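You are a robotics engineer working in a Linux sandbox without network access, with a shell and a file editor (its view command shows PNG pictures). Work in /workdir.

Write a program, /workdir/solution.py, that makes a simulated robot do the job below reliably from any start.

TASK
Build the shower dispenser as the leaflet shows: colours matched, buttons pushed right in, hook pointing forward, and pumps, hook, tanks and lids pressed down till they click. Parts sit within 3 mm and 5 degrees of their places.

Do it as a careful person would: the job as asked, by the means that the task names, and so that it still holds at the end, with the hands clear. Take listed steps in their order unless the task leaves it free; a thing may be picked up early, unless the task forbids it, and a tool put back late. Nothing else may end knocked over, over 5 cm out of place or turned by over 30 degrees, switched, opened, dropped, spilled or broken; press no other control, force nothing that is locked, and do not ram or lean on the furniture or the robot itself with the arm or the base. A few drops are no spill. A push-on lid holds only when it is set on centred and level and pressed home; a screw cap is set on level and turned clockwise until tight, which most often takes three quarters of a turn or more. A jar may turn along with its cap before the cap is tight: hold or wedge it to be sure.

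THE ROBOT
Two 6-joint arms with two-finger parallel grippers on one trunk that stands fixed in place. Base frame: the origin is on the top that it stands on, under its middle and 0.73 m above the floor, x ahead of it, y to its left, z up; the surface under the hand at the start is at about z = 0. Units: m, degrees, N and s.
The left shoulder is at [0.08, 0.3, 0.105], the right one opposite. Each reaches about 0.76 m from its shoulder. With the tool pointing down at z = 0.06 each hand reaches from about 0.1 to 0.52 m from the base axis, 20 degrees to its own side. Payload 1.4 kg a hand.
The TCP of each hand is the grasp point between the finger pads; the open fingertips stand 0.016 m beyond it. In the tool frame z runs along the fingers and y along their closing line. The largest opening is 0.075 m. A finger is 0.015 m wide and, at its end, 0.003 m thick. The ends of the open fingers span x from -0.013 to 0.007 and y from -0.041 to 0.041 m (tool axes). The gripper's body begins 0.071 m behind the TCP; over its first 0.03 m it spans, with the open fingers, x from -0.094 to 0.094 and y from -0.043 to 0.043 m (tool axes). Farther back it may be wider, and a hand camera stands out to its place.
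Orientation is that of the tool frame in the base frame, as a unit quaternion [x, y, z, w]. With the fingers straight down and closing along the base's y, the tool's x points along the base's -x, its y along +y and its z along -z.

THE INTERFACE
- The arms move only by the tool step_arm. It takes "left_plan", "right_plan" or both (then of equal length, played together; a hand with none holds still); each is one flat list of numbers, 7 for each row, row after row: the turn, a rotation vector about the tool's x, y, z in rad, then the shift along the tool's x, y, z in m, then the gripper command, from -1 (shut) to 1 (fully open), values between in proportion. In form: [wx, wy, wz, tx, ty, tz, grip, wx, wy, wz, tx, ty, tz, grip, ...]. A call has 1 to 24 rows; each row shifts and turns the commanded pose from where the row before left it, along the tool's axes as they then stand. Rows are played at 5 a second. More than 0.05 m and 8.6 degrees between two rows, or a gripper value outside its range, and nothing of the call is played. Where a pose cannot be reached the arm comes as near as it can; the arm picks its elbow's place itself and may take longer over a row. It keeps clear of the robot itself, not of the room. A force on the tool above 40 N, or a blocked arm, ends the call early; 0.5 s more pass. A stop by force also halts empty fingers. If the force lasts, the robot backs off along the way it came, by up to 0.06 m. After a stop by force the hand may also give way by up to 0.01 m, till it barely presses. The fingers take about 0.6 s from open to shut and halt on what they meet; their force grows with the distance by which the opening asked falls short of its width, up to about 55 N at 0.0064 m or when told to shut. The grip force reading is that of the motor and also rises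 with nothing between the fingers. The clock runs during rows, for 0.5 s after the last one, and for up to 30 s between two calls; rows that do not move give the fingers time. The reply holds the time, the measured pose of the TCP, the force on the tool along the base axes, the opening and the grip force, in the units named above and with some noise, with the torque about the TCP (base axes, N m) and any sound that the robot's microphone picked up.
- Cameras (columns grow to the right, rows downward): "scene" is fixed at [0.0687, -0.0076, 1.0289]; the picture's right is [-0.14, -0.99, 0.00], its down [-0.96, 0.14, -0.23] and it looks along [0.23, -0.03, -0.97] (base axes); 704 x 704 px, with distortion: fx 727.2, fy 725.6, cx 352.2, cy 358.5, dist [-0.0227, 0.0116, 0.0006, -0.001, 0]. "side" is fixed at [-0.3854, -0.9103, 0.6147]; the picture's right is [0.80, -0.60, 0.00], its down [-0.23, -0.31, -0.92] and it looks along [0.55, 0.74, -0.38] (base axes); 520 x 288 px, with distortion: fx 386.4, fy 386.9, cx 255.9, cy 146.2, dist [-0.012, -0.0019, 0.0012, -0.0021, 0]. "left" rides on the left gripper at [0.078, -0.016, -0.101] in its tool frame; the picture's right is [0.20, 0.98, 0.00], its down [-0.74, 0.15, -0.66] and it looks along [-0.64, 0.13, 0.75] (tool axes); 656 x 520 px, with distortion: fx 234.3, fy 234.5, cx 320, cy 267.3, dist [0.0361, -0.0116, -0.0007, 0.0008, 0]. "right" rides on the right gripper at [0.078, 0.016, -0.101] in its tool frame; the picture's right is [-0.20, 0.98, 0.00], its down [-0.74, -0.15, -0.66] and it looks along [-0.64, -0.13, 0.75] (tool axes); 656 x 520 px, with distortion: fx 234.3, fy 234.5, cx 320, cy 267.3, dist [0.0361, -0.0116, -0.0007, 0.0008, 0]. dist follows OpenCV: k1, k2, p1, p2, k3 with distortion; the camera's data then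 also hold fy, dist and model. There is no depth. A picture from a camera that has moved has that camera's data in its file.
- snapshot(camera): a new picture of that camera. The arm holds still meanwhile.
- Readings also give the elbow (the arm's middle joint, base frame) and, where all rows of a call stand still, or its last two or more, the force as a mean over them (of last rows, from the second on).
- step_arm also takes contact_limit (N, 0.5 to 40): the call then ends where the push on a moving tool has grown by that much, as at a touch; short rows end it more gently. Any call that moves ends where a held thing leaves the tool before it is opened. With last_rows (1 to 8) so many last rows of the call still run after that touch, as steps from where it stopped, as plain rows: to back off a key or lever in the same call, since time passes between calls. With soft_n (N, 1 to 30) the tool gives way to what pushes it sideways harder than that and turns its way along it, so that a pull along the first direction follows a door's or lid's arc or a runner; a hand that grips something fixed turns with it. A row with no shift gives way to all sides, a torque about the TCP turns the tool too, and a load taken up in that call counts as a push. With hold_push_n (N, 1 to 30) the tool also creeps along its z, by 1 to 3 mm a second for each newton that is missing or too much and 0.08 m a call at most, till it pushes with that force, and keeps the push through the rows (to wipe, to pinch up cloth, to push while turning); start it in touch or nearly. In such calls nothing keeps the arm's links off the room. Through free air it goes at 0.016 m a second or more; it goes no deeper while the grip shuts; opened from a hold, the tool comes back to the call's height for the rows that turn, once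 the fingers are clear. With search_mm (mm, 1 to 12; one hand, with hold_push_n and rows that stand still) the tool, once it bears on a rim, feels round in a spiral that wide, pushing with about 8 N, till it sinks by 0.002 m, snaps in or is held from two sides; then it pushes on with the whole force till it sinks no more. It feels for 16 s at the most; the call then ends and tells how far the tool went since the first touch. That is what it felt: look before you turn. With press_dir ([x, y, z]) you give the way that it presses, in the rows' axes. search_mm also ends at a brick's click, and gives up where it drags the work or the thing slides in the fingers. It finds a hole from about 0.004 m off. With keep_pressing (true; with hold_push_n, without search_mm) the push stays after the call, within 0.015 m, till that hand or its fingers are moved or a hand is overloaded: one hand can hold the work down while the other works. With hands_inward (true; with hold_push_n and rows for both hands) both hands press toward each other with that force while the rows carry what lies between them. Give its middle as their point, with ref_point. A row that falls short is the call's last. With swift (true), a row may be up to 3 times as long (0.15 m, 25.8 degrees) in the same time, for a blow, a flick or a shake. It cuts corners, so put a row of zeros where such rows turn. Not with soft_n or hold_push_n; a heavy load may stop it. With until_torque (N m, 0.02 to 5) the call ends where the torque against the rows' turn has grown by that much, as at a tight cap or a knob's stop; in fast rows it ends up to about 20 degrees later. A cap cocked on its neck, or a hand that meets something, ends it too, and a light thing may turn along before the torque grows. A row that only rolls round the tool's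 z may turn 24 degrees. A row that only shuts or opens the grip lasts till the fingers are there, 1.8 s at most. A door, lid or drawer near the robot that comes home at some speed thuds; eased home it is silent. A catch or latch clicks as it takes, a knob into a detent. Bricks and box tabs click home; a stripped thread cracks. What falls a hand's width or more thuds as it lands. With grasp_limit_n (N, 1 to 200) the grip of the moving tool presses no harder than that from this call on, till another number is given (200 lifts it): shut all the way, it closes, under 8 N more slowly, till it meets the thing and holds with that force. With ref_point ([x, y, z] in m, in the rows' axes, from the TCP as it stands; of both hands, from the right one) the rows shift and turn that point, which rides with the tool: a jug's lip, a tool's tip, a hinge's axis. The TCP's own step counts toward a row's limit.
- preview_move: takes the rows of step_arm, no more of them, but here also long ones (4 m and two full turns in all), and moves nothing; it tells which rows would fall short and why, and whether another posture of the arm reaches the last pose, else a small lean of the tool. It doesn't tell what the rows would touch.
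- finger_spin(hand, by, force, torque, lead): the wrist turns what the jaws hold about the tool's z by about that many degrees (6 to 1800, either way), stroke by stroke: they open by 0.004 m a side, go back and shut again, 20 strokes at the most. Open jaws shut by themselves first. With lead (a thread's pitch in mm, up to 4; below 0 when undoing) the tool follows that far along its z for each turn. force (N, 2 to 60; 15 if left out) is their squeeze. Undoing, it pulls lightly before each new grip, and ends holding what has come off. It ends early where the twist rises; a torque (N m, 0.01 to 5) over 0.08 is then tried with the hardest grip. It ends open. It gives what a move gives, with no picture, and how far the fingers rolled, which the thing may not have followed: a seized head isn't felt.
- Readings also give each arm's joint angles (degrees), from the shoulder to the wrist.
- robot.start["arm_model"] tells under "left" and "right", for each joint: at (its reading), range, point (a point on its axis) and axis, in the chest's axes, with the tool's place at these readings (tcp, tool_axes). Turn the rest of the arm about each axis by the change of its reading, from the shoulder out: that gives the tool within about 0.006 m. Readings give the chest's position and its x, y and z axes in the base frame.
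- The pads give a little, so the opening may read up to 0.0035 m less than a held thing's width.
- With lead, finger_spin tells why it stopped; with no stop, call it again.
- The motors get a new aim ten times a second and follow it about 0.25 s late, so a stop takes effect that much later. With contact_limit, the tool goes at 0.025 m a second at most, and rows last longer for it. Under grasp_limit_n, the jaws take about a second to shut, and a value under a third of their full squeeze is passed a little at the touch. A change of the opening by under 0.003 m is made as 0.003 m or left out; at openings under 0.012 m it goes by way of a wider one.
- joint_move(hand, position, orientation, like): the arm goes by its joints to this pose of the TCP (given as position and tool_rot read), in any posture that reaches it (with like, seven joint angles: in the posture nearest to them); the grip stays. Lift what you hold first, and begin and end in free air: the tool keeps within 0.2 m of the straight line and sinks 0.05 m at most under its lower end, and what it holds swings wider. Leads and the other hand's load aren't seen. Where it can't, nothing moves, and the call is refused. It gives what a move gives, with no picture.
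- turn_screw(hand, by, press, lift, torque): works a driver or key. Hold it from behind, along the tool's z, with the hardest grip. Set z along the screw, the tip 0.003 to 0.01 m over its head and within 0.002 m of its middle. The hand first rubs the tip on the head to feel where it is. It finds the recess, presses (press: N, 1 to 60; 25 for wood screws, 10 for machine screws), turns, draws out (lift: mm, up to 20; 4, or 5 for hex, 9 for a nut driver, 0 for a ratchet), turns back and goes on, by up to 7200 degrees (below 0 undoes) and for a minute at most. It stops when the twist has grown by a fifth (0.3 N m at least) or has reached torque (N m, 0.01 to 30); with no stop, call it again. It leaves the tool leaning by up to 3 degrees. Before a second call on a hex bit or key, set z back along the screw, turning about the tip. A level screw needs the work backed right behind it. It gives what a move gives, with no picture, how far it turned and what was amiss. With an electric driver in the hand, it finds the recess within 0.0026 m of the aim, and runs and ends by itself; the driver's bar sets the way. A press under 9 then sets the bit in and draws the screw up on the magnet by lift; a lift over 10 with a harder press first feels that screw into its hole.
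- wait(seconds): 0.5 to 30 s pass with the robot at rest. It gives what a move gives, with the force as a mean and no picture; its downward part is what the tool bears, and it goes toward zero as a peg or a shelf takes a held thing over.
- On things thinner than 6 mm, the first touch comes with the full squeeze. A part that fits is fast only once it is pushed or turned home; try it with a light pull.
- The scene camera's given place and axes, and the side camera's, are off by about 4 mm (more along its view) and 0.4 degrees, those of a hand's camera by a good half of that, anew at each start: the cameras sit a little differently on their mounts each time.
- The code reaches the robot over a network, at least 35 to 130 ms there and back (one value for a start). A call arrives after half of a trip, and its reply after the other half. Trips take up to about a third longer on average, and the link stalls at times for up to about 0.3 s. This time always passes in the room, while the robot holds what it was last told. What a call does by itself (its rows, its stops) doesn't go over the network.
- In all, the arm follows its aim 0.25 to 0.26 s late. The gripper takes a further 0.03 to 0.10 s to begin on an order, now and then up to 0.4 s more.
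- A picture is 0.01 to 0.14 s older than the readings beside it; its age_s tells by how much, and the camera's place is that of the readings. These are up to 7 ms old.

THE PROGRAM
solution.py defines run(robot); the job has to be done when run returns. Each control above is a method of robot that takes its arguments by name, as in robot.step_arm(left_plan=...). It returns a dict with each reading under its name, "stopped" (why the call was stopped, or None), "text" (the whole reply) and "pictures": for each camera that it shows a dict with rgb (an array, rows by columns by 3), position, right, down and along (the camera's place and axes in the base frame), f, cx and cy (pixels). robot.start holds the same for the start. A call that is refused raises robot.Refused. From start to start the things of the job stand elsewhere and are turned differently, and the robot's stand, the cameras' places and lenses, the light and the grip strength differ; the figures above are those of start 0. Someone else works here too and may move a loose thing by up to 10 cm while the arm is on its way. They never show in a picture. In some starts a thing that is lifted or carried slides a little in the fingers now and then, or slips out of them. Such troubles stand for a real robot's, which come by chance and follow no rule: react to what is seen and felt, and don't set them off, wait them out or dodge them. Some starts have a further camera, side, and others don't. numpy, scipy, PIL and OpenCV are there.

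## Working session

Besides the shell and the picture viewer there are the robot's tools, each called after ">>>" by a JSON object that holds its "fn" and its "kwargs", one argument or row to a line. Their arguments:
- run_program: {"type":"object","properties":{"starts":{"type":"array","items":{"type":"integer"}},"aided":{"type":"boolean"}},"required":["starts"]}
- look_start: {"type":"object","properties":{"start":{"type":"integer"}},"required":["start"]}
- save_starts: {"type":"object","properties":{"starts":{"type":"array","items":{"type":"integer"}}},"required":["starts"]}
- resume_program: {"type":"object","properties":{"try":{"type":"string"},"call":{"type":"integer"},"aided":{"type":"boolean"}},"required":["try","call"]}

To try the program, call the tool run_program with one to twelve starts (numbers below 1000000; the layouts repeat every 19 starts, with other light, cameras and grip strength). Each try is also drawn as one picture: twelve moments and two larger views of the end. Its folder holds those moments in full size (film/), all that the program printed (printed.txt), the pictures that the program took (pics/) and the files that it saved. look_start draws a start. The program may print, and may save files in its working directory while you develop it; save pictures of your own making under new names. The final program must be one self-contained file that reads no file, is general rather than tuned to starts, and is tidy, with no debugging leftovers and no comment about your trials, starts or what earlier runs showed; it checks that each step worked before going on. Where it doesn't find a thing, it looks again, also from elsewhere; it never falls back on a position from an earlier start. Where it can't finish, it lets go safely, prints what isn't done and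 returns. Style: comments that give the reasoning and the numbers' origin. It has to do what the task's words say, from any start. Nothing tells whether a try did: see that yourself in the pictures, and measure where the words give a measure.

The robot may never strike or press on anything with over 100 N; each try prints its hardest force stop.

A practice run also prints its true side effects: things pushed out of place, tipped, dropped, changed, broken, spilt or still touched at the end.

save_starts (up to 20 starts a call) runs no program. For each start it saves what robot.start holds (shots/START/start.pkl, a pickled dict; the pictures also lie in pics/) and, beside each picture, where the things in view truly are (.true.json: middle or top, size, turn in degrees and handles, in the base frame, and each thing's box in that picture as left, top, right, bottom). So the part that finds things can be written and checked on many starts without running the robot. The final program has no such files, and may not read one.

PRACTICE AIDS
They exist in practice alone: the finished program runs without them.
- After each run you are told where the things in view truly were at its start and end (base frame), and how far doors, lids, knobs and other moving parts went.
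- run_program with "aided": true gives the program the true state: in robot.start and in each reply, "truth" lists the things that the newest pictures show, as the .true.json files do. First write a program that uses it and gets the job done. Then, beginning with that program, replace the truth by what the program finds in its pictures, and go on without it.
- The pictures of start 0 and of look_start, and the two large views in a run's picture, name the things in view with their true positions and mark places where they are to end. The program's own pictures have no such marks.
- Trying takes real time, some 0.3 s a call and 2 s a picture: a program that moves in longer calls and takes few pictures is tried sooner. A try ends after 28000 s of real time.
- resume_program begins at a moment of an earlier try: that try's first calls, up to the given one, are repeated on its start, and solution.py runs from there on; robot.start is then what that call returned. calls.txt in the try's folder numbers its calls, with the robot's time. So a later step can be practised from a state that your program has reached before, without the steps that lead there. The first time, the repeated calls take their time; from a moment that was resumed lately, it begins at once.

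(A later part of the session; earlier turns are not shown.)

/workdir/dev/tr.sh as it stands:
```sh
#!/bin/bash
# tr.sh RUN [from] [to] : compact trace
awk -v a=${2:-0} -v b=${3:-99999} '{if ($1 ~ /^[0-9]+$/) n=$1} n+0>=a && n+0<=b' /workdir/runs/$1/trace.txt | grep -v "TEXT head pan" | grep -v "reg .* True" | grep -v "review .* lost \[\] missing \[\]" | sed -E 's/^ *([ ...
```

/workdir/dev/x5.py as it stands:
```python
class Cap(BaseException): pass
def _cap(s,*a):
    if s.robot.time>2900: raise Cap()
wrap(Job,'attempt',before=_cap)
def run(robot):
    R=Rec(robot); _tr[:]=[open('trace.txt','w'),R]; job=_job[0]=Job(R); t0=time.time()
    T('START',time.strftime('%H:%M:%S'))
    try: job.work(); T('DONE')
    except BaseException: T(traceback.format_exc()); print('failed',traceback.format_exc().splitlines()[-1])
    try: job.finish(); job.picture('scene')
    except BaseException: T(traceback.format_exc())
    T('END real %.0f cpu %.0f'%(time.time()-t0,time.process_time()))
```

```bash
cd /workdir; cat src/g_arm.py
```

```text
# --------------------------------------------------------------------------
# Driving an arm whose joints have friction and whose readings are off.
# --------------------------------------------------------------------------

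READY = np.array([0, -10, 75, 75, 0, 0]) * DEG
PLAY = np.array([0.25, 0.6, 0.5, 0.6, 0.55, 0.38]) * DEG  # friction stops a joint so far short
BACKLASH = np.array([0.17, 0, 0, 0, 0, 0]) * DEG          # the base trails its motor by this
# What the readings may be off by: each joint, the base's place, and each joint
# once more for the part that changes with the posture.
ERRORS = np.r_[np.array([2, 2, 2, 3, 3, 4]) * DEG, np.array([9, 9, 3]) * MM, np.full(6, 0.25 * DEG)]
SQUEEZE = 60  # N; in a lighter grip the parts swivel at a touch
UPPER_ARM_BOXES = [box([-46, -46, -30], [46, 46, 0]), box([-34, -28, 0], [34, 28, 264])]


class Trouble(Exception):
    """A step went wrong: the job looks again and plans anew."""


class Arm:
    """Joint angles q are those of the readings; poses are true ones, in the bench's frame."""

    def __init__(self, robot, hand):
        self.robot, self.hand = robot, hand
        self.stand = np.array([0.06, 0.3 * SIDE[hand], 0.105])
        self.parked = READY + [100 * DEG * SIDE[hand], 0, 0, 0, 0, 0]
        self.clicks = self.pops = 0      # of catches, heard as they took and as they let go
        self.shunned = np.zeros((0, 6))  # postures that it failed to reach
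        self.take(robot.start)
        self.mount = inverse(forward(self.stand, self.q)) @ given_pose(robot.start["pictures"][hand])
        self.errors, self.doubt, self.seen_at = np.zeros(15), np.diag(ERRORS ** 2), self.q
        self.aim, self.wanted = self.q.copy(), self.q.copy()  # as commanded, and as meant
        self.way, self.play, self.sag = np.zeros(6), PLAY.copy(), np.zeros(6)
        self.opening, self.neighbour = FULL_GAP, []  # the latter: boxes round the other arm, parked
        # What it holds, how wide that is, the tool's pose in that part's frame, and where it took it.
        self.part = self.width = self.grasp = self.taken_at = None
        self.unseen = self.landings = 0  # looks in a row that missed that part; tries to set it down

    # ----- Where it is

    def take(self, reply):
        def read(name):
            return reply[f"{self.hand}_{name}"]
        turn = Rotation.from_quat(read("tool_rot")).as_matrix()
        self.q = solve(self.stand, rigid(turn, read("position")))
        self.gap, self.force = read("finger_gap"), np.array(read("wrist_force"))
        heard = reply["text"].partition("heard:")[2]
        self.clicks += "snap" in heard or "click" in heard
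        self.pops += "pop" in heard

    @property
    def base(self):
        return self.stand + self.errors[6:9]

    @property
    def offset(self):
        return self.errors[:6] + self.errors[9:]

    def tool(self):
        return forward(self.base, self.q + self.offset - BACKLASH * self.way)

    def solve(self, poses):
        return solve(self.base, poses) - self.offset

    def is_parked(self):
        return abs(self.wanted - self.parked).max() < DEG

    def load(self):
        """The balls of what it holds, in the tool frame."""
        if self.part is None:
            return NO_LOAD
        balls = self.part.kind.balls
        return np.c_[carry(inverse(self.grasp), balls[:, :3]), balls[:, 3]]

    def gaps(self, q, gap, boxes, load=NO_LOAD):
        """Between the arm, with a load, and each box; last, its own upper arm."""
        load = np.vstack([load, [*self.mount[:3, 3], CAMERA_RADIUS]])
        points, radii = arm_balls(self.base, q + self.offset, gap, load)
        front = len(HAND_BALLS) + len(load)
        upper = links(self.base, q + self.offset)[0]
        own = box_gaps(carry(inverse(upper), points[..., :front, :]), radii[:front], UPPER_ARM_BOXES)
        return np.concatenate([box_gaps(points, radii, boxes), own.min(-1, keepdims=True)], -1)

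    def outline(self, q):
        """Boxes round this arm, for the other one to keep clear of."""
        upper, fore, _, tool = links(self.base, q + self.offset)
        return [box([-50, -50, -40], [50, 50, 310], upper), box([-50, -50, 0], [50, 50, 330], fore),
                box([-100, -60, -210], [100, 60, 20], tool)]

    # ----- Learning its errors (a Kalman filter)

    def slopes(self):
        """The tool's twist for a change of each error."""
        joints = jacobian(self.q + self.offset)
        return np.hstack([joints, np.vstack([np.zeros((3, 3)), self.tool()[:3, :3].T]), joints])

    def uncertainty(self):
        """Of the tool's pose. What was learnt of another posture fades within some 25 degrees."""
        keep = np.r_[np.ones(9), np.full(6, np.exp(-length(self.q - self.seen_at) / (25 * DEG)))]
        self.errors, self.seen_at = self.errors * keep, self.q
        self.doubt = self.doubt * np.outer(keep, keep) + np.diag((1 - keep ** 2) * ERRORS ** 2)
        return np.sqrt(np.diag(self.slopes() @ self.doubt @ self.slopes().T))

    def learn(self, tool, weight):
        """Take in where a picture puts the tool."""
        # Edge samples err alike, so the fit is half as sure as it reckons.
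        noise = 4 * np.linalg.inv(weight + np.diag(spread(20, 100) ** -2.0)) + np.diag(spread(0.03, 0.1) ** 2)
        before = self.errors
        for _ in range(3):
            slopes = self.slopes()
            gain = self.doubt @ slopes.T @ np.linalg.inv(slopes @ self.doubt @ slopes.T + noise)
            miss = untwist(inverse(self.tool()) @ tool) + slopes @ (self.errors - before)
            self.errors = before + gain @ miss
        self.doubt = self.doubt - gain @ slopes @ self.doubt

    # ----- Moving

    def send(self, aims, **options):
        """Play commanded joint angles as rows."""
        chain = [self.aim]
        for aim in aims:  # rows may be 0.05 m and 8.6 degrees long
            far, turn = apart(forward(self.stand, chain[-1]), forward(self.stand, aim))
            chain += list(np.linspace(chain[-1], aim, int(max(far / 0.046, turn / (8 * DEG))) + 2)[1:])
        poses = forward(self.stand, chain)
        rows = np.c_[untwist(inverse(poses[:-1]) @ poses[1:]),
                     np.full(len(chain) - 1, 2 * self.opening / FULL_GAP - 1)]
        for first in range(0, len(rows), 24):
            plan = {f"{self.hand}_plan": rows[first:first + 24].ravel().tolist()}
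            reply = self.robot.step_arm(**plan, **options)
            self.take(reply)
            self.aim = chain[min(first + 24, len(rows))]
            if reply["stopped"] or "out of reach" in reply["text"]:
                self.give_up(f"was stopped ({reply['stopped'] or 'out of reach'})")

    def give_up(self, why):
        """Aim where the arm stands. Rows are relative, so only joint_move can make sure of that."""
        if "left the tool" not in why:
            self.shunned = np.vstack([self.shunned, self.wanted])
        self.aim, self.wanted, self.sag = self.q.copy(), self.q.copy(), np.zeros(6)
        pose = forward(self.stand, self.q)
        with contextlib.suppress(self.robot.Refused):
            self.take(self.robot.joint_move(hand=self.hand, position=pose[:3, 3].tolist(),
                                            orientation=Rotation.from_matrix(pose[:3, :3]).as_quat().tolist()))
        raise Trouble(f"the {self.hand} arm {why}")

    def follow(self, path):
        """Lead each joint by its play, the way it is going, so that it keeps to the path."""
        aims = []
        for q in list(path) + [path[-1]]:
            self.way = np.clip(self.way + (q - self.wanted) / (0.15 * DEG), -1, 1)
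            self.wanted = q
            aims.append(q + self.sag + self.way * (self.play + BACKLASH))
        self.send(aims)

    def shortfall(self):
        """Of each joint after a move through free air, from which its play is learnt."""
        miss = self.wanted + BACKLASH * self.way - self.q
        far, turn = apart(*forward(self.stand, [self.q, self.q + miss + self.sag]))
        if far > 18 * MM or turn > 4 * DEG:
            self.give_up("is held up")
        self.play = np.clip(self.play + 0.12 * miss * self.way, PLAY / 2, PLAY * 2.5)
        return miss

    def travel(self, waypoints):
        """Straight in the joints, halting at each corner, as the arm lags by a row or more."""
        path, self.sag = [], np.zeros(6)
        for a, b in zip([self.wanted, *waypoints], waypoints):
            poses = forward(self.stand, np.linspace(a, b, 11))
            far, turn = apart(poses[:-1], poses[1:])
            count = int(10 * max(far.max() / 0.03, turn.max() / (6.5 * DEG))) + 3
            share = np.linspace(0, 1, count + 1)[1:, None]
            path += list(a + (b - a) * (share + share ** 2 * (3 - 2 * share)) / 2) + [b]
        self.follow(path)
        self.shortfall()

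    def aimed(self):
        return forward(self.base, self.wanted + self.offset)

    def line(self, start, goal, step):
        """Joint angles along a straight move of the tool."""
        six = untwist(inverse(start) @ goal)
        count = int(max(length(six[3:]) / step, length(six[:3]) / (3 * DEG))) + 1
        path = self.solve(start @ twist(np.linspace(0, 1, count + 1)[:, None] * six))
        if limit_gap(path).min() < -1.5 * DEG:
            raise Trouble(f"the {self.hand} arm cannot reach along a straight move")
        return path

    def nose_in(self, goal, step):
        """Go straight toward a pose, as far as things let the tool."""
        self.follow(self.line(self.aimed(), goal, step)[1:])

    def glide(self, goal, step=8 * MM):
        """Go straight to a pose through free air, where friction leaves the tool 1 cm short at most."""
        self.nose_in(goal, step)
        if apart(self.tool(), goal)[0] > 15 * MM:
            self.give_up("is held up")

    def aside(self, goal, axis, point):
        """By how much a point of the tool is beside its place, seen along an axis."""
        return across((carry(self.tool(), point[None]) - carry(goal, point[None]))[0], axis)

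    def settle(self, goal, back, axis, point, within):
        """Come to a pose from `back` of it, again and again until a point is well in line.

        A joint at rest sticks and then jumps, so small corrections fail. A run-up that
        takes every joint the same way each time ends within some 0.7 mm, and can be aimed.
        """
        for tries in range(8):
            path = self.line(shift(back) @ goal, goal, 5 * MM)
            last = path[-1] - path[-2]
            way = np.where(abs(last) > 0.1 * DEG, np.sign(last), np.where(self.way < 0, -1, 1))
            lazy = abs(path[-1] - path[0]) < 0.7 * DEG
            start = np.where(lazy, path[-1] - 0.7 * DEG * way, path[0])
            lead_in = self.line(self.aimed(), shift(back) @ goal, 8 * MM)
            self.follow([*lead_in[1:-1], start, start, *np.where(lazy, path[-1], path)])
            self.sag += self.shortfall() / (1.5 + tries / 2)
            if self.aside(goal, axis, point) < within * (1 + tries / 8):
                break

    def bear(self, goal, way, point, force):
        """Push with a point of the tool, from as far as it has got on its line to a goal.

        A command set deeper would bend the soft wrist and push sideways. Leading each
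        joint by its share of the load keeps the tool straight and the force true.
        Returns how far beyond the goal the tool has got.
        """
        def beyond():
            return (self.tool()[:3, 3] - goal[:3, 3]) @ way

        self.wanted = self.line(self.aimed(), shift(way * (beyond() + MM)) @ goal, 1)[-1]
        lead = leads(self.wanted + self.offset, point, force)
        aim = self.wanted + self.sag + lead * min(1, MOST_LEAD / abs(lead).max())
        self.send([*np.linspace(self.aim, aim, 4)[1:], aim, aim])
        return beyond()

    def ease(self):
        """Take the push off where the tool stands."""
        self.wanted, self.sag = self.q.copy(), np.zeros(6)
        self.send(np.linspace(self.aim, self.wanted, 4)[1:])

    def set_fingers(self, gap):
        """With a limit, even one above their full force, the fingers shut gently."""
        self.opening = np.clip(gap, 0, FULL_GAP)
        self.send([self.aim] * (5 if gap else 8), grasp_limit_n=SQUEEZE)
```

```bash
cd /workdir; cat src/h_plan.py
```

```text
# --------------------------------------------------------------------------
# Planning: which hand takes a part how, and whether it is set down on the way.
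# --------------------------------------------------------------------------

OPENING = 7 * MM  # the least by which the fingers open beyond a part
REGRASP = 1.5     # the cost of setting a part down; a plain, roomy grasp costs about 0.3
SHALLOW = 1       # the cost of taking a part 3 mm higher, so that the fingertips clear what it lies by
SHOVE = 9         # the cost of shoving a part along the ground
FIRM, LIGHT = 36, 6  # N, as commanded: for most catches, and for a button, which only slides
BEHIND = ([0, -100, 0], [150, 110, 100])  # of the body: a part that toppled there would be hard to take
TIPS = block([-7, -3, 16], [6, 3, 16]) * MM  # corners of the shut fingers' end


def effort(arm, tools, path, gap, boxes):
    """What it costs to take each tool pose through shifts (steps x poses x 3); inf if it can't be."""
    q = arm.solve(shift(path) @ tools)
    margin, cost = limit_gap(q).min(0), np.full(len(tools), np.inf)
    ok = margin > 2 * DEG
    if ok.any():
        gaps = arm.gaps(q[:, ok], np.broadcast_to(gap, ok.shape)[ok], boxes + arm.neighbour).min(0)
        # The ground's height is surer than the places of things, so it may come nearer.
        ground, things = gaps[:, :2].min(1), gaps[:, 2:].min(1)
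        lean = np.arccos(np.clip(-tools[ok, 2, 2], -1, 1))
        failed = length(q[:, ok, None] - arm.shunned).min(0)
        # The robot itself may stop a hand 1.5 cm before it would touch its own arm.
        total = (2 * np.exp(-margin[ok] / (6 * DEG)) + 0.6 * (lean / (60 * DEG)) ** 2
                 + 1.5 * np.exp(-abs(ground) / (2 * MM)) + 3 * np.exp(-abs(things) / (3 * MM))
                 + 3 * np.exp(-abs(gaps[:, -1]) / (12 * MM)) + 2 * np.exp(-failed / (20 * DEG)).sum(1))
        cost[ok] = np.where(np.minimum(ground, things) > 0.3 * MM, total, np.inf)
    return cost


def slanted(way):
    """The body stands loose in its jig. A push on a button that slants down by over
    11 degrees passes under the jig's back lip, and does not tip the body over it."""
    return unit(way - 0.27 * Z)


def leaning(most):
    """Turns of a tool that leans from straight down by less than so many degrees."""
    yaw, lean, roll = np.mgrid[0:360:20, 0:most:5, 0:360:30].reshape(3, -1) * DEG
    return about(Z, yaw) @ about(Y, np.pi - lean) @ about(Z, roll - yaw)


def nearby(boxes, point):
    """The ground, and the boxes that a hand at this point, or its arm, could touch."""
    gaps = box_gaps(point[None], 0, boxes)
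    return [one for k, (one, gap) in enumerate(zip(boxes, gaps))
            if k < 2 or gap < 0.16 or box_corners(*one)[:, 2].max() > 0.09]


class Station:
    """A pose in which a part is taken up or let go: on the ground, or part way into a seat."""

    def __init__(self, kind, pose, boxes, entry=None):
        self.kind, self.seat, self.pose = kind, None, pose
        self.out, self.lead = Z, np.zeros((0, 3))
        self.ahead = 0  # the cost of using it, and of what is still to come after it
        if entry is not None:
            self.seat, self.out, self.ahead = pose, -pose[:3, :3] @ kind.way, 2 * entry
            self.depth, lead = kind.entries[entry]
            self.pose = shift(self.out * (kind.travel - self.depth)) @ pose
            self.lead = self.out * self.depth + lead @ pose[:3, :3].T
        self.boxes = nearby(boxes, pose[:3, 3])

    def clear(self, tools):
        """How far a tool must draw back for its fingertips to be 25 mm clear of the part."""
        top = max((box_corners(self.pose @ pose, half) @ self.out).max() for pose, half in self.kind.boxes)
        return np.maximum(top - (carry(tools, TIPS) @ self.out).min(-1) + 25 * MM, 35 * MM)

    def options(self, arm, grasps, widths):
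        """Tool poses and their costs, for each grasp and each twin of the part's pose."""
        tools = self.pose @ self.kind.twins @ grasps[:, None]
        # No finger gets under a part, so the fingers close within 20 degrees of level.
        some = (abs(tools[..., 2, 1]) < 0.35) & (tools[..., 2, 2] < 0.1)
        cost = np.full(some.shape, np.inf)
        if some.any():
            back = np.linspace(0, self.clear(tools[some]), 4)[..., None] * self.out
            path = np.vstack([back, self.lead[:, None] + 0 * back[:1]])
            gap = np.broadcast_to(widths[:, None] + OPENING, some.shape)[some]
            cost[some] = effort(arm, tools[some], path, gap, self.boxes)
        if self.seat is not None:
            # A camera is least sure along its line of sight, so that should run the way in.
            sight = unit((tools @ arm.mount)[..., :3, 3] - self.pose[:3, 3])
            slant = between(sight, self.out)
            cost += (slant / (60 * DEG)) ** 2 * 2.2 * MM / self.kind.slack
            if self.kind is TANK:  # but from straight above only its rim is seen, which hides its tilt
                cost += 3 * np.exp(-(slant / (12 * DEG)) ** 2)
            ray = self.pose[:3, 3] + sight[..., None, :] * np.arange(40, 110, 15)[:, None] * MM
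            cost += box_gaps(ray, 6 * MM, self.boxes).min(-1) < 0  # and nothing should stand in it
        return tools, cost

    def costs(self, arms):
        """For each arm and each of the kind's grasps."""
        return np.array([self.options(arm, self.kind.grasps, self.kind.widths)[1].min(1) for arm in arms])

    def opening(self, arm, tool, width):
        """The gap that leaves the fingers as much room inside as outside, up to 12 mm."""
        q = arm.solve(shift(np.linspace(0, self.clear(tool), 4)[:, None] * self.out) @ tool)
        gaps = np.minimum(width + np.arange(OPENING, 25 * MM, MM), FULL_GAP)
        outside = arm.gaps(q[:, None] + np.zeros((len(gaps), 6)), gaps, self.boxes)
        sound = outside[..., :2].min((0, 2)) > outside[:, 0, :2].min() - 0.5 * MM
        return gaps[(np.minimum(outside[..., 2:].min((0, 2)), (gaps - width) / 2) * sound).argmax()]


class Plan:
    """The cheapest ways for a part to its seat, straight or by free places on the board.

    Given boxes to keep free, the part is only to be laid aside, anywhere outside them.
    Given another part to ignore, the plan is for when that one has gone.
    """

    def __init__(self, bench, arms, part, keep_free=None, ignore=None):
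        self.bench, self.arms, self.part, self.kind = bench, arms, part, part.kind
        self.boxes, self.stages = bench.obstacles(part, ignore), []
        self.keep_free, self.without = keep_free, (part, ignore)
        if keep_free is None:
            self.goals = [Station(self.kind, seat, self.boxes, entry) for seat in bench.seats(part)
                          for entry in range(len(self.kind.entries))]
        else:
            self.goals = list(self.places(keep_free, 0))
        # For each arm and grasp, the cost from holding the part to having it at a goal.
        self.held = np.full((len(arms), len(self.kind.grasps)), np.inf)
        for goal in self.goals:
            self.held = np.minimum(self.held, goal.costs(arms) + goal.ahead)

    def places(self, keep_free, most):
        """Stations at eight roomy spots on the board. Near the body, a hand's place is surest."""
        boxes, balls = self.boxes[2:] + keep_free + [box(*BEHIND, self.bench.board)], self.kind.balls
        grid = np.mgrid[-110:125:10, -320:350:10, 20:21].reshape(3, -1).T
        edge = np.minimum(grid - BOARD[0], BOARD[1] - grid)[:, :2].min(1) * MM
        spots = carry(self.bench.board, grid * MM)
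        room = np.minimum(box_gaps(spots[:, None], 0, boxes).min(-1), edge + 20 * MM)
        room = np.minimum(room, 0.07) - 0.03 * length(grid) * MM
        for _ in range(8):
            spot, remote = spots[room.argmax()], length(grid[room.argmax()]) / 330
            room[length(spots - spot) < 0.09] = -1
            for rest, period, unusual in (one for one in self.kind.rests if one[2] <= most):
                for pose in shift([*spot[:2], BOARD_TOP * MM]) @ self.kind.lying(rest, period, 30):
                    middles = carry(pose, balls[:, :3])
                    if self.bench.height(middles).all() and box_gaps(middles, balls[:, 3], boxes).min() > 8 * MM:
                        station = Station(self.kind, pose, self.boxes)
                        station.ahead = remote ** 2 + unusual
                        yield station

    def widen(self):
        """Also allow for setting the part down, up to three times."""
        if self.stages:
            return
        self.stages = list(self.places([], 10))
        costs = np.array([stage.costs(self.arms) for stage in self.stages]).reshape(-1, *self.held.shape)
        own = REGRASP + np.array([stage.ahead for stage in self.stages])
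        for _ in range(3):
            ahead = own + (costs + self.kind.costs + self.held).min((1, 2))
            self.held = np.minimum(self.held, (costs + ahead[:, None, None]).min(0, initial=np.inf))
        for stage, cost in zip(self.stages, ahead):
            stage.ahead = cost

    def pick(self, near=None):
        """The best way to take the part: cost, arm, tool pose, grasp number and station."""
        best = self.pick_at(0, near)
        if best[0] > 2 * REGRASP + SHALLOW:
            best = min(best, self.pick_at(3 * MM, near), key=lambda choice: choice[0])
        return best

    def pick_at(self, lift, near):
        here = Station(self.kind, shift(lift * Z) @ self.part.pose, self.bench.obstacles(*self.without))
        tools, costs = (np.array(column) for column in zip(*[
            here.options(arm, self.kind.grasps, self.kind.widths) for arm in self.arms]))
        if near is not None:  # a hand that is there already is worth something
            turn = apart(near.tool(), tools[self.arms.index(near)])[1]
            costs[self.arms.index(near)] -= 0.6 * (turn < 15 * DEG)
        if (costs.min(2) + self.held).min() > REGRASP + 1:
            self.widen()
        costs = costs + (self.kind.costs + self.held)[..., None]
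        best = np.unravel_index(costs.argmin(), costs.shape)
        return costs[best] + SHALLOW * (lift > 0), self.arms[best[0]], tools[best], best[1], here

    def slides(self):
        """The shifts of 4 or 8 cm that are free for the part, each with the cost of taking it there."""
        part, balls = self.part, self.kind.balls
        for by in np.vstack([turns(24)[:, :3, 0] * distance for distance in (0.04, 0.08)]):
            poses = shift(np.linspace(0, by, 6)) @ part.pose
            gaps = box_gaps(carry(poses, balls[:, :3]), balls[:, 3], self.boxes[2:]).min(1)
            grounds = self.bench.height(np.vstack([part.pose[:3, 3], carry(poses[-1], part.shape.corners)]))
            if gaps[1:].min() > min(gaps[0], 3 * MM) and gaps[-1] > 8 * MM and np.ptp(grounds) == 0:
                # It will roll or turn on the way, so there should be room to take it either way round.
                costs = [(Station(self.kind, shift(end[:3, 3]) @ about(Z, turn * DEG) @ rigid(end[:3, :3]), self.boxes)
                          .costs(self.arms) + self.held).min() for end in poses[-1:] for turn in (-45, 0, 45)]
                if np.isfinite(costs[1]):
                    yield np.minimum(costs, 20).mean() + 10 * length(by), by

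    def shove(self):
        """The best stroke of the shut fingers for a part that is hard to take: cost, arm, tool poses, shift."""
        part, middle = self.part, self.part.pose[:3, 3]
        self.widen()
        choices = [(np.inf, None, None, None)]
        for ahead, by in sorted(self.slides(), key=lambda slide: slide[0]):
            if ahead > min(choice[0] for choice in choices):
                break
            # The tips come down 14 mm behind the part, and keep 8 mm over the ground.
            run_up = unit(by) * (((middle - part.corners()) @ unit(by)).max() + 14 * MM)
            start = np.r_[(middle - run_up)[:2], self.bench.height(middle) + 8 * MM]
            tools = shift(start) @ leaning(45) @ shift(-TIPS.mean(0))
            up, stroke = (part.corners()[:, 2].max() + 25 * MM - start[2]) * Z, by + 10 * MM * unit(by)
            path, boxes = np.array([up, 0 * up, stroke, 0.8 * stroke + up]), nearby(self.boxes, middle)
            for arm in self.arms:
                cost = ahead + sum(effort(arm, tools, np.linspace(a, b, 3)[:, None], 0, boxes + more) / 3
                                   for a, b, more in zip(path, path[1:], (part.boxes(), [], [])))
                choices.append((cost.min(), arm, shift(path) @ tools[cost.argmin()], by))
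        return min(choices, key=lambda choice: choice[0])

    def place(self, arm):
        """The station that the part goes to, as it truly lies in the hand; at worst, back."""
        for _ in range(2):
            stations = self.goals + self.stages
            costs = np.array([station.options(arm, arm.grasp[None], np.array([arm.width]))[1][0]
                              + min(station.ahead, 50) for station in stations])
            if np.isfinite(costs).any():
                number, twin = np.unravel_index(costs.argmin(), costs.shape)
                arm.grasp = self.kind.twins[twin] @ arm.grasp
                return stations[number]
            self.widen()
        return Station(self.kind, arm.taken_at @ inverse(arm.grasp), self.boxes)


class Push:
    """The best pose of an arm at the end of pushing a part home, and the point that pushes."""

    def __init__(self, arm, kind, seat, boxes):
        self.arm, self.way = arm, seat[:3, :3] @ kind.way
        self.width = 2 * kind.half[0] if kind is TANK else 0
        if self.width:  # a tank is open above, so it is pushed by its walls
            tools = (seat @ kind.twins[:, None] @ kind.grasps).reshape(-1, 4, 4)
            tools = tools[(tools[:, 2, 2] < -0.5) & (tools[:, 2, 3] > seat[2, 3] + 15 * MM)]
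            spot, self.gap = seat[:3, 3], self.width + OPENING
            self.rise = (spot[2] + kind.half[2] - tools[:, 2, 3].min()) + 30 * MM
        else:
            tools = leaning(75)
            tools = tools[between(tools[:, :3, 2], self.way) < (88 if kind is BUTTON else 58) * DEG]
            spot, self.gap = carry(seat, -kind.nose[None])[0], 0
            self.rise = kind.travel - kind.entries[-1][0] + 25 * MM
            # The corner or edge of the tips that leads is put on the spot.
            corners = carry(tools, TIPS)
            depth = corners @ self.way
            weight = np.exp((depth - depth.max(1, keepdims=True)) / (0.7 * MM))
            leading = (corners * weight[..., None]).sum(1) / weight.sum(1, keepdims=True)
            tools = shift(spot - leading - self.way * (depth.max(1) - leading @ self.way)[:, None]) @ tools
            balls = carry(inverse(seat) @ tools, hand_points(0))  # nothing else may touch first
            tools = tools[box_gaps(balls, HAND_BALLS[:, 3], kind.boxes).min(1) > -MM]
        slant = between(tools[:, :3, 2], self.way)
        path = np.linspace(-self.rise, 0, 4)[:, None, None] * self.way + np.zeros((len(tools), 3))
        cost = effort(arm, tools, path, self.gap, nearby(boxes, spot)) + (slant / (60 * DEG)) ** 2
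        points, ok = carry(inverse(tools), spot[None])[:, 0], np.isfinite(cost)
        if ok.any():
            q = arm.solve(tools[ok])
            lead = leads(q + arm.offset, points[ok], slanted(self.way) * (LIGHT if kind is BUTTON else FIRM))
            cost[ok] += 2 * (abs(lead).max(1) / MOST_LEAD) ** 3 + 3 * (limit_gap(q + lead) < 0)
        self.cost, self.tool, self.point = cost.min(), tools[cost.argmin()], points[cost.argmin()]

    def before(self, distance):
        return shift(-distance * self.way) @ self.tool
```

```bash
cd /workdir; for s in 1100 1102 1104 1107 1108 1110; do echo == $s; cat runs/028_start$s/printed.txt | head -12; grep -n -E "Setback|TROUBLE|Trouble|trouble" runs/028_start$s/trace.txt | head; done; cat dev/x12.py
```

```text
== 1100
Setback: the right arm was stopped (stopped in row 8 (right hand): the held thing left the tool; the commanded pose is now the measured one).
Setback: the green tank has shifted in the fingers.
All parts are in their places.
480: 416 1007.3 TROUBLE the right arm was stopped (stopped in row 8 (right hand): the held thing left the tool; the commanded pose is now the measured one) 
651: 559 1358.4 TROUBLE the green tank has shifted in the fingers 
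== 1102
Setback: the fingers did not close on the blue lid.
All parts are in their places.
633: 538 1230.1 TROUBLE the fingers did not close on the blue lid 
== 1104
Setback: the blue tank is not where it was.
All parts are in their places.
466: 400  932.2 TROUBLE the blue tank is not where it was 
== 1107
Setback: the left arm was stopped (out of reach).
Setback: the hook does not go into its seat.
All parts are in their places.
400: 348  772.2 TROUBLE the left arm was stopped (out of reach) 
588: 502 1041.8 TROUBLE the hook does not go into its seat 
== 1108
Setback: the right arm was stopped (out of reach).
All parts are in their places.
347: 316  759.3 TROUBLE the right arm was stopped (out of reach) 
== 1110
Setback: the right arm is held up.
All parts are in their places.
547: 482 1102.8 TROUBLE the right arm is held up 
exec(open('/workdir/dev/x5.py').read().replace('2900','2600'))
# dev only: tip the body onto its jig's lip, to try the recovery
_tipped=[]
def _advance(s,waiting,_old=Job.advance):
    home=[p for p in s.bench.of(TANK) if p.home]
    if home and not _tipped and int(s.robot.start['pictures']['scene']['rgb'].sum())%3==0:
        _tipped.append(1); t=home[0]; way=s.bench.body[:3,0]; spot=t.pose[:3,3]-0.027*way+0.032*Z
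        tools=leaning(75); tools=tools[(tools[:,:3,2]@way>0.7)&(abs(tools[:,2,1])<0.3)]; tools=shift(spot)@tools@shift(-TIPS.mean(0))
        path=np.linspace(-0.03,0.05,5)[:,None,None]*way+np.zeros((len(tools),3))
        c,arm=min(((effort(a,tools,path,0,nearby(s.bench.obstacles(t),spot)),a) for a in s.arms),key=lambda x:x[0].min())
        T('TIP',arm.hand,c.min())
        if np.isfinite(c.min()):
            tool=tools[c.argmin()]; s.park(but=arm); arm.opening=0; s.move(arm,arm.solve(shift(-0.03*way)@tool))
            arm.nose_in(shift(0.05*way)@tool,3*MM); arm.nose_in(shift(-0.03*way)@tool,3*MM)
    return _old(s,waiting)
Job.advance=_advance
```

```bash
cd /workdir; dev/tr.sh 028_start1107 338 375; echo; dev/tr.sh 028_start1108 305 325; echo; dev/tr.sh 028_start1110 470 492
```

```text
339 settle x2 0.7 [-0.20 -0.01 0.09 0.44 0.15 0.47]
340 hand 0.81/43 [-0.02 0.12 0.16 -0.06 -0.00 0.02] gap 35.0
340 true [-62 -51 36] tilt 2 yaw -90.0, est-true [-0.8 0.1 0.6]
340 gate [0.29 0.11 -0.07 -0.26 0.12 -0.96]
341 glide [-0.25 -0.46 -0.22] F [-2.4 5.6 -1.6]
343 hand 0.67/29 [-0.04 -0.42 0.07 -0.35 0.03 0.36] gap 35.0
343 true [-40 -51 37] tilt 2 yaw -90.0, est-true [0.1 -0.2 0.7]
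343 sink True [0.63 -0.18 0.13]
344 fingers 43.0 -> 42.9 0.1
345 glide [-1.33 0.86 -2.29] F [2.8 -6.2 0.3]
345 ADVANCE ['green button']
345 push green button left cost 1.0 lean 50
347 TEXT left hand out of reach, approached as far as the arm can: row 6 (row 6: the arm would meet the robot's body; short by 0.005 m and 2.0 degrees)
348 TROUBLE the left arm was stopped (out of reach) 
348 ADVANCE ['green button']
348 push green button left cost 1.0 lean 50
351 measure 7.2 0.56/22 [0.25 0.12 0.22 -7.16 -0.24 0.10] true [-40 -51 37] tilt 0 yaw -90.0, est-true [-4.7 -0.2 0.7]
356 settle x5 0.8 [0.04 -0.02 0.13 0.03 0.83 -0.00]
357 glide [-1.25 0.52 -0.01] F [-2.2 4.2 0]
358 bear 4 [-0.26 0.84 0.08] F [-3.4 -1.4 1] lag 2.3
359 bear 6 [0.44 1.37 -0.21] F [-4.9 1.7 0.2] lag 3.7
361 glide [-1.16 -0.29 -0] F [0.8 4.8 0.2]
361 ADVANCE ['green button']
361 push green button left cost 1.0 lean 50
363 measure 10.4 0.52/21 [-0.20 0.40 0.63 -10.37 -0.47 0.35] true [-37 -51 37] tilt 0 yaw -90.0, est-true [-10.9 -0.5 0.9]
364 settle x1 0.6 [-0.32 0.22 -0.08 -1.05 0.25 0.46]
365 glide [-0.83 -3.3 1.57] F [-1.3 0.3 0.5]
366 bear 4 [-0.03 -1.07 -1.51] F [-2.5 -3.2 1] lag 2.0
367 bear 12 [2.67 0.35 -2.01] F [-10.2 -0.2 0.7] lag 6.8
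369 glide [-1.02 -0.26 1.43] F [1.1 2.4 -1.9]
369 ADVANCE ['green button']
369 push green button left cost 1.0 lean 50
371 measure -1.1 0.65/18 [-0.27 -0.41 0.87 1.12 -0.53 -0.22] true [-37 -51 37] tilt 0 yaw -90.0, est-true [0.6 -0.5 0.4]
371 HOME green button true [-37 -51 37] tilt 0 yaw -90.0, est-true [-0.5 0 0.6]
371 ADVANCE ['hook']
375 pick hook [-45 -180 20] up[-0 -1 0] cost 5.0 right lean 0 w24 true [-42 -168 20] tilt 90 yaw 74.0, est-true [0.3 -0.4 -0.1]
375 pick hook [-45 -180 20] up[-0 -1 0] cost 5.0 right lean 0 w24 true [-42 -168 20] tilt 90 yaw 74.0, est-true [0.3 -0.4 -0.1]

306 pick green button [-104 248 23] up[0 -0 1] cost 7.9 right lean 40 w36 true [-105 246 23] tilt 0 yaw -176.0, est-true [1 1.6 0.1]
306 unblock green button 7.9
306 pick green button [-104 248 23] up[0 -0 1] cost 7.9 right lean 40 w36 true [-105 246 23] tilt 0 yaw -176.0, est-true [1 1.6 0.1]
306 pick green button [-104 248 23] up[0 -0 1] cost 7.9 right lean 40 w36 true [-105 246 23] tilt 0 yaw -176.0, est-true [1 1.6 0.1]
306 pick green button [-104 248 23] up[0 -0 1] cost 7.9 right lean 40 w36 true [-105 246 23] tilt 0 yaw -176.0, est-true [1 1.6 0.1]
306 pick green button [-104 248 23] up[0 -0 1] cost 7.9 right lean 40 w36 true [-105 246 23] tilt 0 yaw -176.0, est-true [1 1.6 0.1]
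306 pick green button [-104 248 23] up[0 -0 1] cost 7.9 right lean 40 w36 true [-105 246 23] tilt 0 yaw -176.0, est-true [1 1.6 0.1]
306 pick green button [-104 248 23] up[0 -0 1] cost 7.9 right lean 40 w36 true [-105 246 23] tilt 0 yaw -176.0, est-true [1 1.6 0.1]
306 pick green button [-104 248 23] up[0 -0 1] cost 7.9 right lean 40 w36 true [-105 246 23] tilt 0 yaw -176.0, est-true [1 1.6 0.1]
310 pick green button [-103 247 23] up[-0 0 1] cost 7.3 right lean 40 w36 true [-105 246 23] tilt 0 yaw -176.0, est-true [1.6 1.3 -0]
312 settle x2 1.2 [-0.06 0.15 -0.14 -0.29 1.15 -0.09]
313 TEXT right hand out of reach, approached as far as the arm can: row 5 (row 5: the arm would meet the other arm; short by 0.005 m and 0.0 degrees)
316 glide [-1.11 -0.71 -3.93] F [-2.5 -7.1 -1.4]
316 TROUBLE the right arm was stopped (out of reach) 
316 ADVANCE ['green button']
320 pick green button [-103 247 23] up[-0 0 1] cost 9.8 right lean 50 w36 true [-105 246 23] tilt 0 yaw -176.0, est-true [1.6 1.3 -0]
320 unblock green button 9.8
320 pick green button [-103 247 23] up[-0 0 1] cost 9.8 right lean 50 w36 true [-105 246 23] tilt 0 yaw -176.0, est-true [1.6 1.3 -0]
320 pick green button [-103 247 23] up[-0 0 1] cost 9.8 right lean 50 w36 true [-105 246 23] tilt 0 yaw -176.0, est-true [1.6 1.3 -0]
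320 pick green button [-103 247 23] up[-0 0 1] cost 9.8 right lean 50 w36 true [-105 246 23] tilt 0 yaw -176.0, est-true [1.6 1.3 -0]
320 pick green button [-103 247 23] up[-0 0 1] cost 9.8 right lean 50 w36 true [-105 246 23] tilt 0 yaw -176.0, est-true [1.6 1.3 -0]
320 pick green button [-103 247 23] up[-0 0 1] cost 9.8 right lean 50 w36 true [-105 246 23] tilt 0 yaw -176.0, est-true [1.6 1.3 -0]
320 pick green button [-103 247 23] up[-0 0 1] cost 9.8 right lean 50 w36 true [-105 246 23] tilt 0 yaw -176.0, est-true [1.6 1.3 -0]
320 pick green button [-103 247 23] up[-0 0 1] cost 9.8 right lean 50 w36 true [-105 246 23] tilt 0 yaw -176.0, est-true [1.6 1.3 -0]
324 pick green button [-104 247 23] up[-0 0 1] cost 9.3 right lean 50 w36 true [-105 246 23] tilt 0 yaw -176.0, est-true [1.3 1.3 -0.3]

470 fingers 61.0 -> 61.4 0.0
471 glide [-1.58 1.02 -0.9] F [-0.3 0.9 -2.3]
471 ADVANCE ['blue tank', 'green tank']
471 push green tank right cost 2.8 lean 30
474 measure -1.1 0.40/117 [-1.67 2.69 -1.65 0.27 -0.52 -1.14] true [15 -51 114] tilt 6 yaw -90.0, est-true [-7.2 -0.5 -5.6]
478 settle x4 0.8 [-0.10 0.09 -0.06 -0.37 -0.84 -0.80]
479 glide [30.39 3.86 28.3] F [3.3 -1.7 9.9]
482 glide [0.25 -0.82 -0.35] F [-3.1 -1.2 -3.3]
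482 TROUBLE the right arm is held up 
482 ADVANCE ['blue tank', 'green tank']
482 push green tank right cost 4.5 lean 20
484 measure 3.8 0.51/139 [-0.36 4.90 -1.10 2.12 0.41 3.84] true [14 -50 114] tilt 6 yaw -91.0, est-true [-4.4 -0.6 -0.7]
486 settle x2 0.8 [0.08 -0.12 0.11 -0.39 0.08 0.99]
487 glide [-1.54 -1.49 2.68] F [3.4 2.7 4.1]
488 fingers 0.0 -> 53.6 51.9
489 glide [-0.72 -1.38 5.16] F [2.9 1.9 4.3]
490 bear 10 [-0.61 -2.33 3.88] F [-1.5 -1.2 7.9] lag 2.4
491 bear 18 [-1.64 -2.52 3.27] F [-1.7 -0.9 16.6] lag 3.9
492 bear 25 [-3.98 -3.79 -1.86] F [-1.2 0.6 20.8] lag 4.8
```

```bash
cd /workdir; dev/tr.sh 028_start1107 376 560 | cut -c1-170 | head -120
```

```text
378 pick hook [-46 -181 20] up[-0 -1 -0] cost 4.4 right lean 0 w24 true [-42 -168 20] tilt 90 yaw 74.0, est-true [0.2 -0.8 -0.2]
379 settle x1 1.2 [-0.03 -0.21 0.10 0.31 -1.13 -1.16]
380 glide [-0.12 -0.47 0.62] F [-1 -0.2 1.6]
381 fingers 0.0 -> 23.1 54.8
382 glide [-2.03 -0.51 -1.27] F [1.1 -0.9 -2.5]
383 hand 0.64/63 [-0.10 0.18 0.29 -1.02 -0.31 1.61] gap 23.1
383 true [-43 -169 53] tilt 90 yaw -1.0, est-true [0.8 -0.6 -1.2]
383 place stage [-100 -90 20] up[0 -1 0] lean 0
386 hand 0.67/63 [0.15 -0.17 -0.06 0.09 -0.09 0.18] gap 23.1
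386 true [-108 -104 58] tilt 90 yaw 123.0, est-true [-0.1 0.5 -1.2]
387 glide [-0.25 -1.11 1.47] F [0.5 -0.7 1.6]
388 glide [-0.6 -1.09 1.48] F [0.3 -0.2 2]
389 fingers 31.0 -> 31.0 0.0
390 glide [-2.51 -3.31 0.52] F [-0.1 -0.7 -1.1]
390 pick hook [-100 -90 20] up[0 -1 0] cost 2.7 right lean 50 w24 true [-107 -102 20] tilt 90 yaw -84.0, est-true [-0.6 1.9 0]
393 pick hook [-100 -92 20] up[-0.04 -1 -0] cost 2.2 right lean 50 w24 true [-107 -102 20] tilt 90 yaw -84.0, est-true [-0.1 0.2 0.7]
395 settle x2 1.0 [0.10 0.31 -0.09 -0.20 0.73 0.73]
396 glide [-0.56 -0.21 -0.26] F [0.6 1.8 2.4]
397 fingers 0.0 -> 23.5 55.3
398 glide [-0.53 -3.24 -1.14] F [0 0.5 -2.2]
399 hand 0.55/61 [-0.75 11.89 1.67 4.31 0.47 1.28] gap 23.5
399 true [-108 -104 58] tilt 90 yaw 67.0, est-true [-1.4 1.2 -2.7]
399 place SEAT8 [5 -97 76] up[0 0 1] lean 28
402 hand 0.57/62 [-0.01 -0.03 -0.32 -0.45 -0.30 0.58] gap 23.3
402 true [-9 -105 108] tilt 12 yaw -91.0, est-true [0.2 3.4 1.1]
405 settle x3 0.4 [0.02 0.06 -0.00 0.23 0.43 -0.71]
406 hand 0.60/62 [0.11 -0.00 -0.15 -0.05 -0.16 0.11] gap 23.3
406 true [-8 -101 89] tilt 11 yaw -90.0, est-true [0.2 3.4 0.4]
406 gate [0.12 -0.00 0.27 0.18 0.00 0.91]
407 glide [-0.13 3.01 6.75] F [1.4 -1.4 6.3]
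408 bear 4 [-0.87 3.76 6.81] F [-0.2 0.2 2.6] lag 4.0
409 bear 7 [-1.19 3.39 6.07] F [1.3 -0.5 6] lag 6.1
411 hand 0.51/62 [0.20 -0.03 -0.06 -0.06 -0.07 0.09] gap 23.3
411 true [-8 -98 85] tilt 10 yaw -91.0, est-true [0.1 3.3 0.5]
411 sink False [0.14 2.81 8.01]
412 glide [-2.72 -1.39 -1.07] F [0.8 -0.4 -3]
415 settle x3 0.3 [-0.17 0.01 -0.02 0.08 -0.33 -0.53]
416 hand 0.60/61 [0.27 -0.05 -0.13 -0.13 -0.03 0.11] gap 23.1
416 true [-9 -102 89] tilt 11 yaw -90.0, est-true [-0.1 4.2 -0.1]
417 settle x1 0.1 [0.08 0.09 -0.26 -0.01 0.12 -0.25]
418 hand 0.59/61 [0.19 -0.03 -0.05 -0.08 -0.04 0.11] gap 23.1
418 true [-8 -101 88] tilt 11 yaw -90.0, est-true [0.2 3.2 0.6]
418 gate [0.05 0.11 0.38 0.18 -0.19 0.10]
419 glide [0.05 2.14 6.53] F [2.2 0.6 4.6]
420 bear 4 [-0.89 1.98 6.23] F [0.9 0.6 3.5] lag 3.6
421 bear 7 [-1.29 1.99 5.4] F [-1.2 0.6 5.1] lag 5.6
423 hand 0.54/61 [0.11 -0.02 0.07 0.09 -0.06 -0.11] gap 23.1
423 true [-8 -99 85] tilt 10 yaw -91.0, est-true [-0.1 3.9 0.4]
423 sink False [-0.13 2.34 7.83]
424 glide [-2.89 -1.29 -1.22] F [0.1 1.7 -2.1]
427 settle x3 0.6 [-0.48 -0.04 0.14 -0.09 -0.03 -1.06]
428 hand 0.59/61 [0.19 -0.08 -0.08 -0.13 -0.04 0.09] gap 23.1
428 true [-8 -101 89] tilt 11 yaw -91.0, est-true [-0.3 3.5 0.4]
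428 gate [-0.04 -0.09 -0.21 -0.25 -0.64 0.88]
429 glide [-0.42 1.43 6.51] F [-0.2 -0.1 6]
430 bear 4 [-1.16 1.63 6.22] F [1.1 0.1 3.8] lag 3.3
431 bear 7 [-1.09 0.9 5.49] F [0.6 -0.9 6.9] lag 5.5
433 hand 0.56/61 [0.06 -0.04 0.12 -0.14 -0.06 0.11] gap 23.1
433 true [-8 -100 85] tilt 10 yaw -91.0, est-true [-0.3 3.9 0.1]
433 sink False [-0.34 1.37 7.54]
434 glide [-3.74 -1.53 -0.35] F [0.5 0.3 -2.3]
437 settle x3 0.5 [0.07 0.33 -0.13 0.20 0.48 -0.03]
438 hand 0.60/61 [0.08 -0.04 0.04 0.17 -0.07 -0.13] gap 23.1
438 true [-9 -102 89] tilt 11 yaw -90.0, est-true [0.3 4.2 -0]
438 gate [0.28 0.18 0.18 -0.15 0.37 0.42]
439 glide [-0.33 2.41 6.49] F [-0.8 -1.8 4.8]
440 bear 4 [-0.56 1.58 6.09] F [-0.2 -0.9 3.6] lag 3.4
441 bear 7 [-0.38 0.62 5.45] F [2.9 -0.8 7.6] lag 5.5
443 hand 0.56/61 [0.15 -0.05 0.00 -0.35 -0.05 0.04] gap 23.1
443 true [-9 -100 85] tilt 10 yaw -90.0, est-true [0.3 3.7 0.2]
443 sink False [-0.74 1.2 7.7]
444 glide [-3.85 -1.98 -0.22] F [0.1 1 -2.5]
447 settle x3 0.3 [0.07 -0.06 0.05 -0.44 0.15 0.21]
448 hand 0.59/61 [0.25 -0.06 -0.25 0.05 -0.06 0.18] gap 23.1
448 true [-7 -102 88] tilt 11 yaw -91.0, est-true [0.3 3.5 0]
450 settle x2 0.2 [-0.12 0.11 -0.43 0.02 0.07 -0.35]
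451 hand 0.60/61 [0.17 -0.07 -0.07 -0.04 -0.04 0.06] gap 23.1
451 true [-7 -101 89] tilt 11 yaw -91.0, est-true [0 3.5 -0.1]
451 gate [0.06 -0.21 0.45 -0.01 -0.01 0.41]
452 glide [0.95 1.24 7.04] F [-0.1 -0.7 5.9]
453 bear 4 [0.63 0.95 6.93] F [2.2 0 4.7] lag 3.3
454 bear 7 [0.09 1.18 6.29] F [1.4 -0.7 5.4] lag 5.4
456 hand 0.58/62 [0.25 -0.12 -0.36 -0.65 -0.04 0.58] gap 23.1
456 true [-6 -101 85] tilt 10 yaw -91.0, est-true [0 3.7 -0.1]
456 sink False [2.02 0.33 7.55]
457 glide [-4.89 -1.71 0.37] F [0.3 1.4 -2.1]
460 settle x3 0.7 [0.16 0.06 0.09 -0.76 0.23 -0.03]
461 hand 0.61/61 [-0.00 -0.10 0.15 0.29 -0.09 -0.25] gap 23.1
461 true [-9 -101 89] tilt 11 yaw -91.0, est-true [-0.2 3.6 -0.3]
461 gate [-0.03 0.29 -0.12 -0.24 -0.65 0.15]
462 glide [-0.01 1.79 5.8] F [0.7 0 4.9]
463 bear 4 [-0.63 1.69 5.6] F [2 0.2 3.3] lag 3.5
464 bear 7 [-0.95 1.98 5.03] F [1.4 0.3 5.3] lag 5.6
466 hand 0.53/62 [0.05 -0.07 0.17 -0.11 -0.04 0.01] gap 23.1
466 true [-9 -99 85] tilt 10 yaw -91.0, est-true [-0.2 3.3 -0.7]
466 sink False [-1.21 1.74 6.8]
467 glide [-3.89 -2.61 1.45] F [1.6 1.2 -2.2]
470 settle x3 0.5 [0.38 -0.07 -0.00 -0.39 0.38 -0.30]
471 hand 0.60/62 [0.08 -0.06 0.01 0.09 -0.05 -0.06] gap 23.1
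471 true [-7 -103 89] tilt 11 yaw -91.0, est-true [-0.5 3.4 -0.1]
471 gate [-0.12 0.46 0.15 0.17 -0.73 0.26]
472 glide [1.62 1.59 6.33] F [0.6 -0.7 4.9]
473 bear 4 [0.72 1.86 6.4] F [1.7 -0.5 3] lag 3.7
474 bear 7 [0.47 0.72 5.36] F [-0.2 -0.1 5.7] lag 5.5
476 hand 0.59/62 [0.22 -0.13 -0.26 -0.17 -0.04 0.11] gap 23.1
476 true [-6 -102 85] tilt 10 yaw -91.0, est-true [-0.4 3.6 -0.1]
476 sink False [1.66 -0.78 7.52]
477 glide [-4.49 -1.82 1.38] F [-0.1 1 -1.8]
480 settle x3 0.4 [-0.25 -0.06 0.05 -0.02 0.19 -0.45]
481 hand 0.56/62 [0.11 -0.12 0.13 -0.08 0.02 -0.03] gap 23.1
481 true [-7 -100 90] tilt 11 yaw -91.0, est-true [-0.5 3.3 -1.1]
481 gate [-0.22 -0.01 -0.12 -0.23 -0.50 0.39]
482 glide [1.09 1.3 6.69] F [-0.2 0 4.9]
483 bear 4 [0.67 0.92 6.2] F [-0.8 0.1 2.4] lag 3.4
484 bear 7 [0.19 0.89 5.35] F [-1.3 -0.3 5] lag 5.4
486 hand 0.54/62 [0.15 -0.15 -0.01 -0.27 -0.03 -0.10] gap 23.1
486 true [-6 -99 85] tilt 10 yaw -91.0, est-true [0.1 3.3 -0.3]
486 sink False [2.11 1.82 7.41]
487 glide [-4.2 -1.19 2.1] F [1.3 0 -3.4]
492 settle x5 0.5 [0.21 -0.09 -0.05 -0.50 0.40 0.25]
```

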